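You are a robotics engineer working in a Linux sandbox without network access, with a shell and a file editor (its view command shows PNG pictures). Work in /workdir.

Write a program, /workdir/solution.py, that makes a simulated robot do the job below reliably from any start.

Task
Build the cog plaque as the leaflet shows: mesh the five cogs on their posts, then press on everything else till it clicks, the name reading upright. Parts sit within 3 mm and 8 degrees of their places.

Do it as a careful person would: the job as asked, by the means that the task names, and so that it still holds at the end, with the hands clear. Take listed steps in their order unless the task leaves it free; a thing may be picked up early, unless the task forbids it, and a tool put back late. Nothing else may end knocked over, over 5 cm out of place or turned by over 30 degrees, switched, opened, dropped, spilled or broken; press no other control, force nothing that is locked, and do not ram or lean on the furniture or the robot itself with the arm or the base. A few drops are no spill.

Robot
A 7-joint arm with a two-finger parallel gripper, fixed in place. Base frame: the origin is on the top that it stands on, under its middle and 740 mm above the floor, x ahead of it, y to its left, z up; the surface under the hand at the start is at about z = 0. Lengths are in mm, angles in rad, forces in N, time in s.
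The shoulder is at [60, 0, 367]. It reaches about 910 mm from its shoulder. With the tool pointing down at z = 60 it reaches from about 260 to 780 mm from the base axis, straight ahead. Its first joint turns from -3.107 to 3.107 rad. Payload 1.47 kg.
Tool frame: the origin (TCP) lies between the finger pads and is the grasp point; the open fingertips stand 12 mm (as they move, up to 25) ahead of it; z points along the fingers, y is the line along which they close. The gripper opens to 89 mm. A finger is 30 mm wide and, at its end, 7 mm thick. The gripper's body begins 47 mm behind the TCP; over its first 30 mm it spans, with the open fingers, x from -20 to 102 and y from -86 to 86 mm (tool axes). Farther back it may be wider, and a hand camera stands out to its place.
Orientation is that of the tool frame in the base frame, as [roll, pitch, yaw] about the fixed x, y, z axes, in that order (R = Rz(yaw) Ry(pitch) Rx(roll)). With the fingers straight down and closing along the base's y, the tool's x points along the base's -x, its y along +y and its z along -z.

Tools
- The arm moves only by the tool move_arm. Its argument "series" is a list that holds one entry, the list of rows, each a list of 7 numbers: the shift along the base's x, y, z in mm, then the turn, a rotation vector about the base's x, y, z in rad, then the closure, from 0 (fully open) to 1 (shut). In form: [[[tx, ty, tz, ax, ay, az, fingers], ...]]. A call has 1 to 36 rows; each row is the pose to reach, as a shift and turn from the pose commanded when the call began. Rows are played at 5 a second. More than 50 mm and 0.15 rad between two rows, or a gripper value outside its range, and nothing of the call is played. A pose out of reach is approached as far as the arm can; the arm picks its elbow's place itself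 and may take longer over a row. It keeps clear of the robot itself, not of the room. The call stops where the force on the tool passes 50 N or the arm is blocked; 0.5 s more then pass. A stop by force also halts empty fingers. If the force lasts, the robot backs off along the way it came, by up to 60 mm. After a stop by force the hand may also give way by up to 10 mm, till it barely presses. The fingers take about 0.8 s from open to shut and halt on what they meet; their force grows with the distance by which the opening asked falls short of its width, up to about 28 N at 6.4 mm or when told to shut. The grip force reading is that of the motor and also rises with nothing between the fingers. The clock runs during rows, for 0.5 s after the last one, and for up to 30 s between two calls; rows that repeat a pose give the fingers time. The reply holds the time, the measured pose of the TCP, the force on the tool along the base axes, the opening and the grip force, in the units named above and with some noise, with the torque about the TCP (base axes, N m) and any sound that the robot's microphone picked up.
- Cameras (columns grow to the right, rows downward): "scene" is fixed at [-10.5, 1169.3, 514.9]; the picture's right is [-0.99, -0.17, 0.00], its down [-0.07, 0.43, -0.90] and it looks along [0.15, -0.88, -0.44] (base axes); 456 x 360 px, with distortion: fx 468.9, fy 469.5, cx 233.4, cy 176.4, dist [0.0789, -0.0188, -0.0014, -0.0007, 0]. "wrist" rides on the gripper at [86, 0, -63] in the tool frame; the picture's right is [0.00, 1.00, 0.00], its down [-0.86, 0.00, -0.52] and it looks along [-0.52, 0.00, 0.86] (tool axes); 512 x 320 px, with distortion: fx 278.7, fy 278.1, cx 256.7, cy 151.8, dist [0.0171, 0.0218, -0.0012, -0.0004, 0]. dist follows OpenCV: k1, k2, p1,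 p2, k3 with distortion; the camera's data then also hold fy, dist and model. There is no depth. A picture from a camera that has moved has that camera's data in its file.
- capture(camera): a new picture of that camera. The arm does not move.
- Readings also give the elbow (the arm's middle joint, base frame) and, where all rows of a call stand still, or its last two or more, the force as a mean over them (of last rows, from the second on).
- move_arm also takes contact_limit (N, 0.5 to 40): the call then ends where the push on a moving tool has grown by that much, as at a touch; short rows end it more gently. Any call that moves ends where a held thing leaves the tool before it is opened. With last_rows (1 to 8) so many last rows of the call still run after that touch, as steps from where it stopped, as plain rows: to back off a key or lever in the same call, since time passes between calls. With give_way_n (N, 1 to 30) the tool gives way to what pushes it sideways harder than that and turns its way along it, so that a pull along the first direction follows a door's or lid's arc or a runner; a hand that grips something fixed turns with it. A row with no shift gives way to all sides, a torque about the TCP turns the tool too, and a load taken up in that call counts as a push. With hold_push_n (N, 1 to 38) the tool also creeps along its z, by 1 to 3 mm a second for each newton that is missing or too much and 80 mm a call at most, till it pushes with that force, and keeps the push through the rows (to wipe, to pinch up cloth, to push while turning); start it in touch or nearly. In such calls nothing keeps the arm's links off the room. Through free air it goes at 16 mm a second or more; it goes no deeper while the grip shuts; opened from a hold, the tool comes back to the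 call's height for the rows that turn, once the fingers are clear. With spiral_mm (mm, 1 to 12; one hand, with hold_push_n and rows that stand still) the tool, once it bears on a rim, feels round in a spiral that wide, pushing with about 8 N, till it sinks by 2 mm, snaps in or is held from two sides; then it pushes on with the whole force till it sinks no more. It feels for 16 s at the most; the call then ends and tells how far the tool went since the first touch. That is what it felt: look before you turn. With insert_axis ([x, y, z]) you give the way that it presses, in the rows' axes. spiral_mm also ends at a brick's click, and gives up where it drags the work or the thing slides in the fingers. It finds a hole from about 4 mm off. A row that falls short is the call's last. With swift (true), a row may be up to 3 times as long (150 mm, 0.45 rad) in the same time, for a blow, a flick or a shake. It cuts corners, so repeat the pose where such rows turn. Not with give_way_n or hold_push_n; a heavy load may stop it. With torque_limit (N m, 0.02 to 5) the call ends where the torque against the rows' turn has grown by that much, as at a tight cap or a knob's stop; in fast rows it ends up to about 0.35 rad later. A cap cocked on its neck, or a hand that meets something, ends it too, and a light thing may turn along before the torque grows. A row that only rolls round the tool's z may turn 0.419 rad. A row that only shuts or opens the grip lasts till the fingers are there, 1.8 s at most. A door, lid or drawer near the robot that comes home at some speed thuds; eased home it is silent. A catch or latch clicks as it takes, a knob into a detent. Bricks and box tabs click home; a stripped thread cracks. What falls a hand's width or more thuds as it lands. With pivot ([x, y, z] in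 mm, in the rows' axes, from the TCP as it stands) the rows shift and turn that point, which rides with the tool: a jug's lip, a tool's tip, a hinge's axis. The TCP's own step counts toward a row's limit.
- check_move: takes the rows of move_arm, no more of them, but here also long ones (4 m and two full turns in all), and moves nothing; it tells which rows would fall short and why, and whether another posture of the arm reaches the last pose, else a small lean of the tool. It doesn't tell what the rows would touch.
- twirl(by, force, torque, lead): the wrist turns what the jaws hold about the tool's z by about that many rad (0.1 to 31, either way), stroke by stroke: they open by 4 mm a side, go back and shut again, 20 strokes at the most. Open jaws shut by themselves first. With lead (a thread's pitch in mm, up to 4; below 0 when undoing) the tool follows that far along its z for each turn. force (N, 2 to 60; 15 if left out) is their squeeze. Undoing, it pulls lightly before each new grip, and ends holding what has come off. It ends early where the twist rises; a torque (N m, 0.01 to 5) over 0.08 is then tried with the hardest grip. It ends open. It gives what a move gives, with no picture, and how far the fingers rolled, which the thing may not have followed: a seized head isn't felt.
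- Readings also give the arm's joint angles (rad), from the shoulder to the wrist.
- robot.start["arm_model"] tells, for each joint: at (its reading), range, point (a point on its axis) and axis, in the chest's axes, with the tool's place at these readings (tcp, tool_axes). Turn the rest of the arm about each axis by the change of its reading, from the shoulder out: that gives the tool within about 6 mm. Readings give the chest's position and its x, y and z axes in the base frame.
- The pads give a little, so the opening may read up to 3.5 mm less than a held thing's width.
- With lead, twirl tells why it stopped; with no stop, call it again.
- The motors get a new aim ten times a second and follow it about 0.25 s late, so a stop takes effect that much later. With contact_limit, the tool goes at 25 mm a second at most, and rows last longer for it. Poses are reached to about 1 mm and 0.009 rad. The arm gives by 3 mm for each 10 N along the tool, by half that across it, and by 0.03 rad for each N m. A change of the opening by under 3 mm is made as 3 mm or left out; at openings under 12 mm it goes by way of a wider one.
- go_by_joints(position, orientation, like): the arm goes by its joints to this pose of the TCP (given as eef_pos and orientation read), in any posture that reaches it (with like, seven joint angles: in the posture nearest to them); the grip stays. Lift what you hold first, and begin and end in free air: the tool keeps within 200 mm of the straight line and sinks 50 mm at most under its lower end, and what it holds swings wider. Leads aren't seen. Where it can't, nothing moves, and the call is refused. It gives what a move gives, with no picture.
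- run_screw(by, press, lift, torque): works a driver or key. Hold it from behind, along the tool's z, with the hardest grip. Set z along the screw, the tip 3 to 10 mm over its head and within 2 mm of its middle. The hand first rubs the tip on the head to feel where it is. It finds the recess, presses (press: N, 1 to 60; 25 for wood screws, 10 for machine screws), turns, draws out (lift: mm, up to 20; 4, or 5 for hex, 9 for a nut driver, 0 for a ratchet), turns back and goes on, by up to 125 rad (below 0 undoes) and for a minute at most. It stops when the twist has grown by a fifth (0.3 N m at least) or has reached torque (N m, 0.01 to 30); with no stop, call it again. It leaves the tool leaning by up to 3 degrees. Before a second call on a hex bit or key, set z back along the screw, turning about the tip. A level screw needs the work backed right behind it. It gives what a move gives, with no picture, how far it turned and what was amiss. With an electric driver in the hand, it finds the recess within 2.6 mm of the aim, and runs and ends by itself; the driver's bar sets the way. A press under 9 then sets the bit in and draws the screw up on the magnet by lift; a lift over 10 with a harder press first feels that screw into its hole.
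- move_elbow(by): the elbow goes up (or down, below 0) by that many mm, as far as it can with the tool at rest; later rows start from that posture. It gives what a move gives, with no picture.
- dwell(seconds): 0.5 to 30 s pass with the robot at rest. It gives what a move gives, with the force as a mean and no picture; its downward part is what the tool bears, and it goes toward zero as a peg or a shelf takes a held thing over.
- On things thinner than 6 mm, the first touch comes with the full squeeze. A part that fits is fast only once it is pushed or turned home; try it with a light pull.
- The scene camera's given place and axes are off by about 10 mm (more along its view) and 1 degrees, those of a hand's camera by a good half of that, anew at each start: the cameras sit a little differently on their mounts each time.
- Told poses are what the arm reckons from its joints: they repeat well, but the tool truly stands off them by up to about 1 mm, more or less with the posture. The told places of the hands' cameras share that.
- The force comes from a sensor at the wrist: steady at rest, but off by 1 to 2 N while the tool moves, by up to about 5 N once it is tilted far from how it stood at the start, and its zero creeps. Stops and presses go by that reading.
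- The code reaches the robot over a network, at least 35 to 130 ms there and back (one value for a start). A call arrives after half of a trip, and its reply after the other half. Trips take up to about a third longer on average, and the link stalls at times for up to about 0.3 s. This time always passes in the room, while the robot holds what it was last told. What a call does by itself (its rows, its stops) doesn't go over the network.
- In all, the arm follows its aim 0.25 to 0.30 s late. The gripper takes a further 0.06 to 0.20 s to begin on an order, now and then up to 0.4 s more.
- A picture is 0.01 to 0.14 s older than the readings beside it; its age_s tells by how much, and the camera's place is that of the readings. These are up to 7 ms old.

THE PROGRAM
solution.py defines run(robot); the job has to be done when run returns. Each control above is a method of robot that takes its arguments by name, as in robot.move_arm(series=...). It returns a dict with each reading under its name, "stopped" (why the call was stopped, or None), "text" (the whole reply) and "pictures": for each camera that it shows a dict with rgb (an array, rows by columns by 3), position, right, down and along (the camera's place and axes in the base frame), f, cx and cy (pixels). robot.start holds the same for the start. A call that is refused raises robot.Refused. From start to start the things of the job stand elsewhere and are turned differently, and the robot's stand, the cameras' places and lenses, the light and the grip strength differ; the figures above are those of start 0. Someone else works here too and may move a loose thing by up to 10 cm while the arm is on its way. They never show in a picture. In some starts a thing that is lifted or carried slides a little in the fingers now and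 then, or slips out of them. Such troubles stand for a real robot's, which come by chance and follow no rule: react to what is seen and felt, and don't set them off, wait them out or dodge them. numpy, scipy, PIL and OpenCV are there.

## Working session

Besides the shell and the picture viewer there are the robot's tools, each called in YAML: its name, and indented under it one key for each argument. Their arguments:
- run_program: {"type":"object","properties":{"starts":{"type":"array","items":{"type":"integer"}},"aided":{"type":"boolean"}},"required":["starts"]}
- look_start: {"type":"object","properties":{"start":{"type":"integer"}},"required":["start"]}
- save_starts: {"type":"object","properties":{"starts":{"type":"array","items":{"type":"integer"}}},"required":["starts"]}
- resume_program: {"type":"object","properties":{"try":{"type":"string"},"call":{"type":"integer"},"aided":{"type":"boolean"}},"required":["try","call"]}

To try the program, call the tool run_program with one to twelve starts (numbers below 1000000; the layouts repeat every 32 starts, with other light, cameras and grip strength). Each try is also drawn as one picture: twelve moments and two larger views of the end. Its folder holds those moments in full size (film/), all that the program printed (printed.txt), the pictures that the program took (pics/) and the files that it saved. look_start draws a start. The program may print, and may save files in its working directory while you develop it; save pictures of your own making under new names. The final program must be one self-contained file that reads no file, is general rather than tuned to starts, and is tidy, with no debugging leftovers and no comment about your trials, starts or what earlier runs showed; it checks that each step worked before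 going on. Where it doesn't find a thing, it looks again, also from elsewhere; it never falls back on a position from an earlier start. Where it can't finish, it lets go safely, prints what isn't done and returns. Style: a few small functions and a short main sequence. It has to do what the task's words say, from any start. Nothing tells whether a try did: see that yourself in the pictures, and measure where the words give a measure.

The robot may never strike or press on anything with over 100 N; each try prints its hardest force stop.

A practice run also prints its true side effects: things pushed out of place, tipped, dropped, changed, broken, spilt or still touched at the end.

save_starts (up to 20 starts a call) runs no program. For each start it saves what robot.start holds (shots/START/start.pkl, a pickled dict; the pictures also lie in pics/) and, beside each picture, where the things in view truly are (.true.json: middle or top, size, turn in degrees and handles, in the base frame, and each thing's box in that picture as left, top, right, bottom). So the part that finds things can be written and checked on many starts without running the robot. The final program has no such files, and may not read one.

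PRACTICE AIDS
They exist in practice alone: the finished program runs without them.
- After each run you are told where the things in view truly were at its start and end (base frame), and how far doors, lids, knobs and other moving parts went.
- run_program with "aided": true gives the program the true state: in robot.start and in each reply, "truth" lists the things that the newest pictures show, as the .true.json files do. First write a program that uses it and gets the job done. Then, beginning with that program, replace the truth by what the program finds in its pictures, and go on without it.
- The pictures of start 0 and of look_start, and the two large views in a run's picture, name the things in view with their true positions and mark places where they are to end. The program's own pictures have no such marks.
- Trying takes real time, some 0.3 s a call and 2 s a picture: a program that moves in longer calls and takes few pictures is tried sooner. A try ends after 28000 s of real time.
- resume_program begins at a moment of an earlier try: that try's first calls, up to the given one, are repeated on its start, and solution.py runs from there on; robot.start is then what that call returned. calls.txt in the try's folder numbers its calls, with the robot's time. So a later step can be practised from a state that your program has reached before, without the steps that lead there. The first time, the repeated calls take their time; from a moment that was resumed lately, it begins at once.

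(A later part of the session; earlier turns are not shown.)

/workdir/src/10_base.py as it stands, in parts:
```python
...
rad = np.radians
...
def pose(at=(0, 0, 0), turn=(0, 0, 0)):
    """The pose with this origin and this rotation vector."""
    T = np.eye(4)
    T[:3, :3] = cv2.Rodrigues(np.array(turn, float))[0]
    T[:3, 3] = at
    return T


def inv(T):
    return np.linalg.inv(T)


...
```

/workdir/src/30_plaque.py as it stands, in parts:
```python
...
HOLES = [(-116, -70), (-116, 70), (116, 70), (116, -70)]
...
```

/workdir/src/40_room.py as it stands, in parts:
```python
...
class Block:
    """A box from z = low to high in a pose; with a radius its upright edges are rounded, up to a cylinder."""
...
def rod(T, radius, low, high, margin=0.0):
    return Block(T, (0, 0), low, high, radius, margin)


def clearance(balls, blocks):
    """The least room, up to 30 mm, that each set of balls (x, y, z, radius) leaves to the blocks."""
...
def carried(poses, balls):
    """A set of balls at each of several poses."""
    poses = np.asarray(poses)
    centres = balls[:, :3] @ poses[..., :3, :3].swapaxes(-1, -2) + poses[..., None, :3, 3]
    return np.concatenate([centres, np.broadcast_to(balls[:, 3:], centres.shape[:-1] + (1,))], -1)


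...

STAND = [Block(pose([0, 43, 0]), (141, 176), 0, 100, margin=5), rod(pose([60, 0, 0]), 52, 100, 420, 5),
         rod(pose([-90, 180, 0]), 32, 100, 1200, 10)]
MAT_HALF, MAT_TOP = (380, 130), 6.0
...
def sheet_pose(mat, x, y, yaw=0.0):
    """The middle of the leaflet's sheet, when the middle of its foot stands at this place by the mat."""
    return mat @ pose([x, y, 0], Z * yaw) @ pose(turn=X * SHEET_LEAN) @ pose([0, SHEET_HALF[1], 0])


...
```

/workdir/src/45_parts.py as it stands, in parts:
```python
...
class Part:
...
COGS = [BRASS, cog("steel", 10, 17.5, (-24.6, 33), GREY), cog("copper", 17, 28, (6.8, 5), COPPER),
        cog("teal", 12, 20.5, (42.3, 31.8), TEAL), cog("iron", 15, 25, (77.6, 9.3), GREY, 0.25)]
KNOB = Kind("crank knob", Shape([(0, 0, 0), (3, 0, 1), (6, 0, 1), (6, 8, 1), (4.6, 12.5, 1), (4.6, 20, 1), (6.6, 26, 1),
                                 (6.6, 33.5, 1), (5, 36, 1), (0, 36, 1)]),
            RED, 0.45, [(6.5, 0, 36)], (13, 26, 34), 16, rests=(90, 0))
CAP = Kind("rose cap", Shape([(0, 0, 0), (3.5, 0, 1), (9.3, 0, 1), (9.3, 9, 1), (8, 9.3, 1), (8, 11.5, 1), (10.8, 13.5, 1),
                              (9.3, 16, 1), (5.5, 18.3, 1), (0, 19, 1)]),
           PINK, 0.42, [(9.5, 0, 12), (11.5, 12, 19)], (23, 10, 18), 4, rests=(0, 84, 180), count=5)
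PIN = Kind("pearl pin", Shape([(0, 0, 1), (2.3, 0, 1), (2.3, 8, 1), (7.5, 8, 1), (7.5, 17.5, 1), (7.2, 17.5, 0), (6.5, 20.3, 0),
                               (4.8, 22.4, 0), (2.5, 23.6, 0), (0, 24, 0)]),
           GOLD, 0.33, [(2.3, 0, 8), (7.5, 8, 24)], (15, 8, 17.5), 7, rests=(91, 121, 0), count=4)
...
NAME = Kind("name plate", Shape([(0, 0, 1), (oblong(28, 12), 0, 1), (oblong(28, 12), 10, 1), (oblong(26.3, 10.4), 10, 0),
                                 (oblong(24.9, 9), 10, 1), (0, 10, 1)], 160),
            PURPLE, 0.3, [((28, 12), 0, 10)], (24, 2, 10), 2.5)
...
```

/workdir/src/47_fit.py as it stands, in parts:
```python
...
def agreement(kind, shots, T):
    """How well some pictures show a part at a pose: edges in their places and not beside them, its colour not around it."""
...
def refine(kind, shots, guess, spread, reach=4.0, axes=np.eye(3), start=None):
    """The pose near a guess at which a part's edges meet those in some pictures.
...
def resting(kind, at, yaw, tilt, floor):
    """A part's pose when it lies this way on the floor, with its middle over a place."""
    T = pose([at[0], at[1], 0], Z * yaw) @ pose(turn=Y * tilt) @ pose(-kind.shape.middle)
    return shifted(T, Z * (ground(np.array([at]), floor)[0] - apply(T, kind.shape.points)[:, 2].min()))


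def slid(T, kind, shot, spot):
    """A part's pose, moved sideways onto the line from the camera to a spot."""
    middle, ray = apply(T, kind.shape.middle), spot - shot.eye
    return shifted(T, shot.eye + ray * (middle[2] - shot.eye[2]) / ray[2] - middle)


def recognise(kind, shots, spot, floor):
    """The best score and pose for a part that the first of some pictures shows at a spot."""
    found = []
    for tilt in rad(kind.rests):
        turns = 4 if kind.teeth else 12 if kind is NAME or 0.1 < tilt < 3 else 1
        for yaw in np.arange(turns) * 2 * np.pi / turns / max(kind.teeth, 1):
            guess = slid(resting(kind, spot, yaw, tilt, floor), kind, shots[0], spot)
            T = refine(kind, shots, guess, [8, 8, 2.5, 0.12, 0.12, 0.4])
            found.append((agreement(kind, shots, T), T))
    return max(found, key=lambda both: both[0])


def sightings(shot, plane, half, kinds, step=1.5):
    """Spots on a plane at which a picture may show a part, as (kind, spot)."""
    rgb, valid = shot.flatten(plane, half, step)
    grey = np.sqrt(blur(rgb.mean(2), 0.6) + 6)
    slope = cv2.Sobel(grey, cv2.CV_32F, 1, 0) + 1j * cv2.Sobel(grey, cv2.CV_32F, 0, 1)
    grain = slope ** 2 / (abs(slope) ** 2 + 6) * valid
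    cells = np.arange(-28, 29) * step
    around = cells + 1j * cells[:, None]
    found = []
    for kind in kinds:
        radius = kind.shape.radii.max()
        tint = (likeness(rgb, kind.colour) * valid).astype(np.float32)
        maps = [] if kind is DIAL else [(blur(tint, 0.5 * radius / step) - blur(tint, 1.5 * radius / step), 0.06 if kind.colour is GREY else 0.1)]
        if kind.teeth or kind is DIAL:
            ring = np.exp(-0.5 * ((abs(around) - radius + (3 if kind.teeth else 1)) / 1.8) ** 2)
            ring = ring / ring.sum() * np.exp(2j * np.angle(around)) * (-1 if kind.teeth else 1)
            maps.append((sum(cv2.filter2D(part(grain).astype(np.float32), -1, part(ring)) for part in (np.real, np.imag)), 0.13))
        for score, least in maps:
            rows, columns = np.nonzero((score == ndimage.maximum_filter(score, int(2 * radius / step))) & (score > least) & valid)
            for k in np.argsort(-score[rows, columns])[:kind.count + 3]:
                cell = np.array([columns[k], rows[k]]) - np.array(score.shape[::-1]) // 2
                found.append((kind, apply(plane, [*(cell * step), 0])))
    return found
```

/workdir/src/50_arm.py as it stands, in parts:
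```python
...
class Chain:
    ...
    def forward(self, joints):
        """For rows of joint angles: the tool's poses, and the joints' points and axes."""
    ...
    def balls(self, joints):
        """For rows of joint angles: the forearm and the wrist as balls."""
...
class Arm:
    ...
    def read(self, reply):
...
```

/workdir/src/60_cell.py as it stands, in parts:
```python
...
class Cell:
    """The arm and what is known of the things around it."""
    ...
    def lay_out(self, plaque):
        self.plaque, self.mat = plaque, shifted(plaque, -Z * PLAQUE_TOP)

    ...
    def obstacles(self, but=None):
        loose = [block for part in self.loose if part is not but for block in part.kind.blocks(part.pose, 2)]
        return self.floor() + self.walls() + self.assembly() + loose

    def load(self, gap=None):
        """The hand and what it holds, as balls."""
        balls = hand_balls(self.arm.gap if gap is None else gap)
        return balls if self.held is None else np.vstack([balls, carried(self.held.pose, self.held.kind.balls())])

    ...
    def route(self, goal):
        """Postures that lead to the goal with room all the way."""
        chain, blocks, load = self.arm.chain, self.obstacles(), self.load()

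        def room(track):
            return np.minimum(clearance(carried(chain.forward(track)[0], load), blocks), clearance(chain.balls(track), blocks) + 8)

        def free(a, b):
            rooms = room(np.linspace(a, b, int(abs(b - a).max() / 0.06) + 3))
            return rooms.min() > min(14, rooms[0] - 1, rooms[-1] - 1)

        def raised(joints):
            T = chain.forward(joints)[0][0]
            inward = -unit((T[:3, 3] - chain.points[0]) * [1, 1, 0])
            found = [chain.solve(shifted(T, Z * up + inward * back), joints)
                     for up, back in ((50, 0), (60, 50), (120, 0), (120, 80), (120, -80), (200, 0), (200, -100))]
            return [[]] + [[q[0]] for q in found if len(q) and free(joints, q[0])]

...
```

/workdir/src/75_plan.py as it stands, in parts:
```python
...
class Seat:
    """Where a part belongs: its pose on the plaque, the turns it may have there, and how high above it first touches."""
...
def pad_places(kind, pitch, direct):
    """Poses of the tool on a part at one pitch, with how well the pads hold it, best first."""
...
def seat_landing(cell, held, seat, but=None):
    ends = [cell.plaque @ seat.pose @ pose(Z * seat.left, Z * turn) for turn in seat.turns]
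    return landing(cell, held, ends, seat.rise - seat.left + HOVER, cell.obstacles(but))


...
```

View /workdir/pics/v7.png

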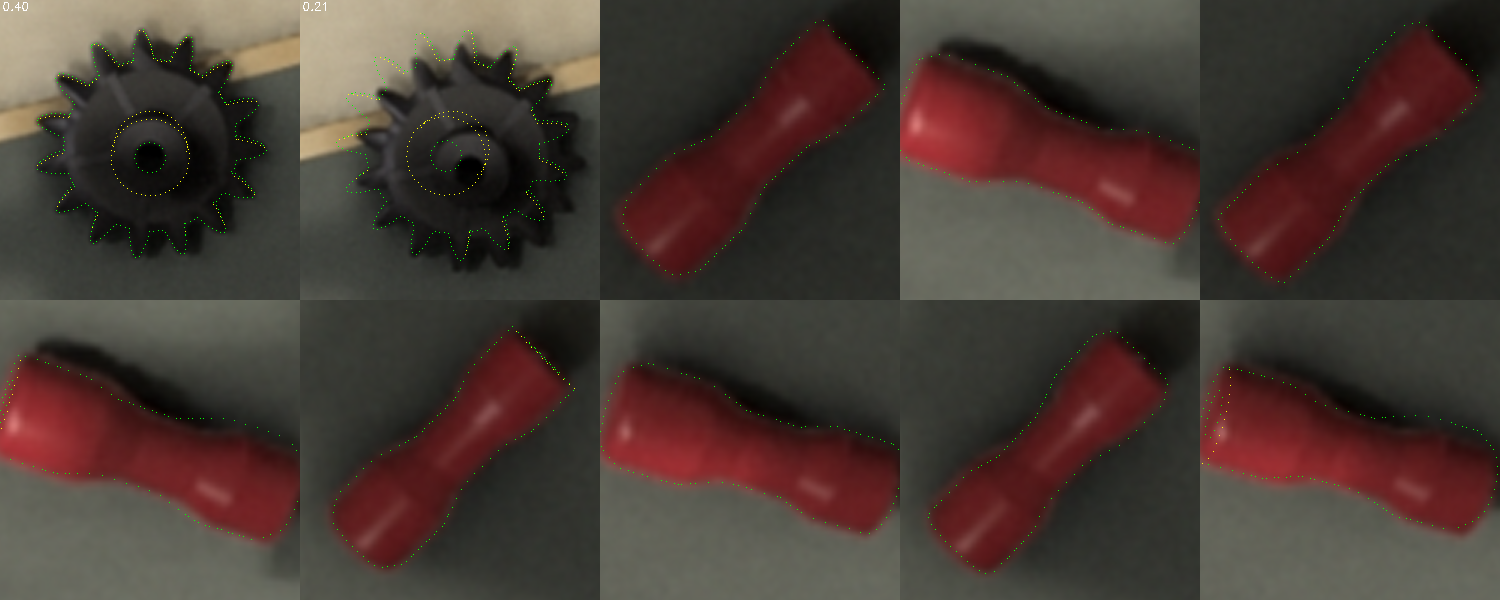

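```bash
cd /workdir && python3 - <<'E'
import re
p='src/60_cell.py'; s=open(p).read()
old=s[s.index("        def room(track):"):s.index("        def raised(joints):")]
new='''        def roomy(balls, things, wanted):
            rooms = clearance(balls, things)
            way = np.r_[0, np.cumsum(np.linalg.norm(np.diff(balls[:, 0, :3], axis=0), axis=1))]
            return (rooms > np.minimum(wanted, np.minimum(rooms[0] + 0.1 * way, rooms[-1] + 0.1 * (way[-1] - way)) - 1.5)).all()

        def free(a, b):
            track = np.linspace(a, b, int(abs(b - a).max() / 0.04) + 3)
            return roomy(carried(chain.forward(track)[0], load), blocks, 22) and roomy(chain.balls(track), things, 6)

'''
s=s.replace(old,new)
s=s.replace("        chain, blocks, load = self.arm.chain, self.obstacles(), self.load()\n","        chain, blocks, load = self.arm.chain, self.obstacles(), self.load()\n        things = [block for block in blocks if block is not COLUMN]\n")
open(p,'w').write(s)
p='src/40_room.py'; s=open(p).read()
s=s.replace('''STAND = [Block(pose([0, 43, 0]), (141, 176), 0, 100, margin=5), rod(pose([60, 0, 0]), 52, 100, 420, 5),
         rod(pose([-90, 180, 0]), 32, 100, 1200, 10)]''','''COLUMN = rod(pose([60, 0, 0]), 52, 100, 420, 5)
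STAND = [Block(pose([0, 43, 0]), (141, 176), 0, 100, margin=5), COLUMN, rod(pose([-90, 180, 0]), 32, 100, 1200, 10)]''')
open(p,'w').write(s)
p='src/47_fit.py'; s=open(p).read()
old=s[s.index("def recognise("):s.index("def sightings(")]
new='''def recognise(kind, shots, spot, floor):
    """The best score and pose for a part that the first of some pictures shows at a spot."""
    found = []
    for tilt in rad(kind.rests):
        turns = 4 if kind.teeth else 12 if kind is NAME or 0.1 < tilt < 3 else 1
        for yaw in np.arange(turns) * 2 * np.pi / turns / max(kind.teeth, 1):
            guess = slid(resting(kind, spot, yaw, tilt, floor), kind, shots[0], spot)
            for along in (0, -11, 11) if kind is KNOB and tilt else (0,):
                T = refine(kind, shots, guess @ pose(Z * along), [8, 8, 2.5, 0.12, 0.12, 0.4])
                found.append((agreement(kind, shots, T), T))
    return max(found, key=lambda both: both[0])


'''
s=s.replace(old,new); open(p,'w').write(s)
E
cat dev/truth.py; cat dev/b7.py; cat > /tmp/f1.py <<'E'
exec(open('/workdir/dev/load.py').read())
class R: pass
def mkcell(n,P,foot=165):
    r=R(); r.start=pickle.load(open(f'/workdir/shots/{n}/start.pkl','rb')); r.start.setdefault('stopped',None); r.start.setdefault('text','')
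    c=Cell(r); c.lay_out(pose([P[0],P[1],20],Z*rad(P[2]))); c.sheet=sheet_pose(c.mat,0,foot); return c
round_=rad(np.arange(0,360,10))
for P in ((279,225,-90),(279,275,-90),(279,375,-90),(325,-279,180),(425,-279,180),(498,103,-135)):
    c=mkcell(0,P,155)
    c.fitted=[Part(k,pose([*k.post,5])) for k in COGS]
    out=[]
    for pitch in (66,78,84):
        pl,co=pad_places(KNOB,rad(pitch),True)
        l=seat_landing(c,Part(KNOB,inv(pl[0])),Seat(KNOB,pose([-43.5,8.5,11]),round_,7,1)); out.append(l is not None)
    print(P,'knob',out)
    c.fitted+=[Part(KNOB,pose([-43.5,8.5,11]))]
    for k in COGS:
        out=[]
        for pitch in (0,30,66,78,84):
            pl,co=pad_places(CAP,rad(pitch),True)
            l=seat_landing(c,Part(CAP,inv(pl[0])),Seat(CAP,pose([*k.post,22]),round_,7)); out.append(l is not None)
        print('   cap',k.name,out); c.fitted.append(Part(CAP,pose([*k.post,22])))
    for h in HOLES:
        out=[]
        for pitch in (45,66,78,84):
            pl,co=pad_places(PIN,rad(pitch),True)
            l=seat_landing(c,Part(PIN,inv(pl[0])),Seat(PIN,pose([*h,-8]),round_,8,4))
            out.append(None if l is None else int(np.degrees(np.arctan2(*((inv(c.plaque)@l[0]@pl[0])[1::-1,2])))))
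        print('   pin',h,out)
E
python3 /tmp/f1.py
```

```text
import json,pickle,numpy as np
def things(s):
    T={}
    for c in('scene','wrist'):
        for t in json.load(open(f'/workdir/shots/{s}/pics/000_{c}.true.json'))['things']:
            T[(t['name'],tuple(t['centre']))]=t
    return list(T.values())
def plaque(s):
    b=[t for t in things(s) if t['name']=='brass cog'][0]['centre']
    if b[1]>400: return np.array([279,round((b[1]-200-25)/50)*50+25.,-np.pi/2])
    if b[1]<0: return np.array([round((b[0]-200-25)/50)*50+25.,-279,np.pi])
    return np.array([498,103,-0.75*np.pi])
def local(s,p):
    P=plaque(s); c,sn=np.cos(P[2]),np.sin(P[2]); d=np.array(p[:2])-P[:2]; return np.array([c*d[0]+sn*d[1],-sn*d[0]+c*d[1]])
exec(open('/workdir/dev/load.py').read())
class C(Cell):
    def __init__(s,P): s.loose=[]; s.fitted={}; s.sheet=None; s.lay_out(P)
for run,sh in (('009_start19',(65,180,-4)),('009_start13',(43,177,2))):
    mount,P=pickle.load(open(f'runs/{run}/cal.pk','rb')); c=C(P); c.sheet=sheet_pose(c.mat,sh[0],sh[1],rad(sh[2]))
    floor=c.fixtures()[4:8]
    log=pickle.load(open(f'runs/{run}/log.pk','rb')); res={}; t0=time.time()
    for n in range(9,18):
        s=pk(f'runs/{run}/p{n:03d}.pk',mount); s.hidden[:]=0; hide(s,finger_hulls(s.tool,s.gap)); hide(s,[b.skin() for b in c.screens()+c.assembly()],3)
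        ctr=s.eye+s.pose[:3,2]*(12-s.eye[2])/s.pose[2,2]
        for k,spot in sightings(s,pose(ctr),(330,330),KINDS):
            sc,T=recognise(k,[s],spot,floor); m=apply(T,k.shape.middle)
            near=[(np.linalg.norm(m[:2]-t['centre'][:2]),i,t) for i,(t,_) in enumerate(log)]; d,i,t=min(near,key=lambda x:x[0])
            ok=d<8 and k.name in t['name']
            res.setdefault((k.name,i if ok else -1),[]).append(f'{sc:.2f}'+(f'/{tilt_of(T):.0f}' if ok else '@'+t['name'][:6] if d<30 else ''))
    print(run,time.time()-t0)
    for k in KINDS:
        for i,(t,_) in enumerate(log):
            if k.name in t['name']: print(' ',k.name,t['tilt'],*sorted(res.get((k.name,i),[]))[::-1])
        print('      false',*sorted(res.get((k.name,-1),[]))[::-1][:7],len(res.get((k.name,-1),[])))
(279, 225, -90) knob [True, True, True]
   cap brass cog [True, True, True, True, True]
   cap steel cog [True, True, True, False, False]
   cap copper cog [True, True, True, True, False]
   cap teal cog [True, True, True, True, True]
   cap iron cog [True, True, True, True, True]
   pin (-116, -70) [170, 80, 70, None]
   pin (-116, 70) [110, 70, None, None]
   pin (116, 70) [150, 150, None, None]
   pin (116, -70) [-170, 180, None, None]
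(279, 275, -90) knob [True, True, True]
   cap brass cog [True, True, True, True, True]
   cap steel cog [True, True, True, False, False]
   cap copper cog [True, True, True, True, False]
   cap teal cog [True, True, True, True, True]
   cap iron cog [True, True, True, True, True]
   pin (-116, -70) [160, 90, 80, None]
   pin (-116, 70) [170, 70, None, None]
   pin (116, 70) [150, 160, None, None]
   pin (116, -70) [-170, 180, None, None]
(279, 375, -90) knob [True, True, True]
   cap brass cog [True, True, True, False, True]
   cap steel cog [True, True, True, False, False]
   cap copper cog [True, True, True, True, True]
   cap teal cog [True, True, True, True, True]
   cap iron cog [True, True, True, True, True]
   pin (-116, -70) [150, 100, 100, None]
   pin (-116, 70) [170, 70, None, None]
   pin (116, 70) [130, 170, None, None]
   pin (116, -70) [-160, -170, None, None]
(325, -279, 180) knob [True, True, True]
   cap brass cog [True, True, True, True, True]
   cap steel cog [True, True, True, True, False]
   cap copper cog [True, True, True, True, True]
   cap teal cog [True, True, True, True, True]
   cap iron cog [True, True, True, True, True]
   pin (-116, -70) [150, 130, 130, None]
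   pin (-116, 70) [160, 70, None, None]
   pin (116, 70) [110, 130, None, None]
   pin (116, -70) [70, 80, 90, None]
(425, -279, 180) knob [True, True, True]
   cap brass cog [True, True, True, False, True]
   cap steel cog [True, True, True, True, False]
   cap copper cog [True, True, True, True, False]
   cap teal cog [True, True, True, True, True]
   cap iron cog [True, True, True, True, True]
   pin (-116, -70) [170, 160, 90, None]
   pin (-116, 70) [170, 70, None, None]
   pin (116, 70) [130, 160, None, None]
   pin (116, -70) [100, 100, 90, None]
(498, 103, -135) knob [True, True, True]
   cap brass cog [True, True, True, False, True]
   cap steel cog [True, True, True, True, False]
   cap copper cog [True, True, True, True, True]
   cap teal cog [True, True, True, True, True]
   cap iron cog [True, True, True, True, True]
   pin (-116, -70) [150, 160, 100, None]
   pin (-116, 70) [170, 70, None, None]
   pin (116, 70) [130, 170, None, None]
   pin (116, -70) [-169, -169, None, None]
```

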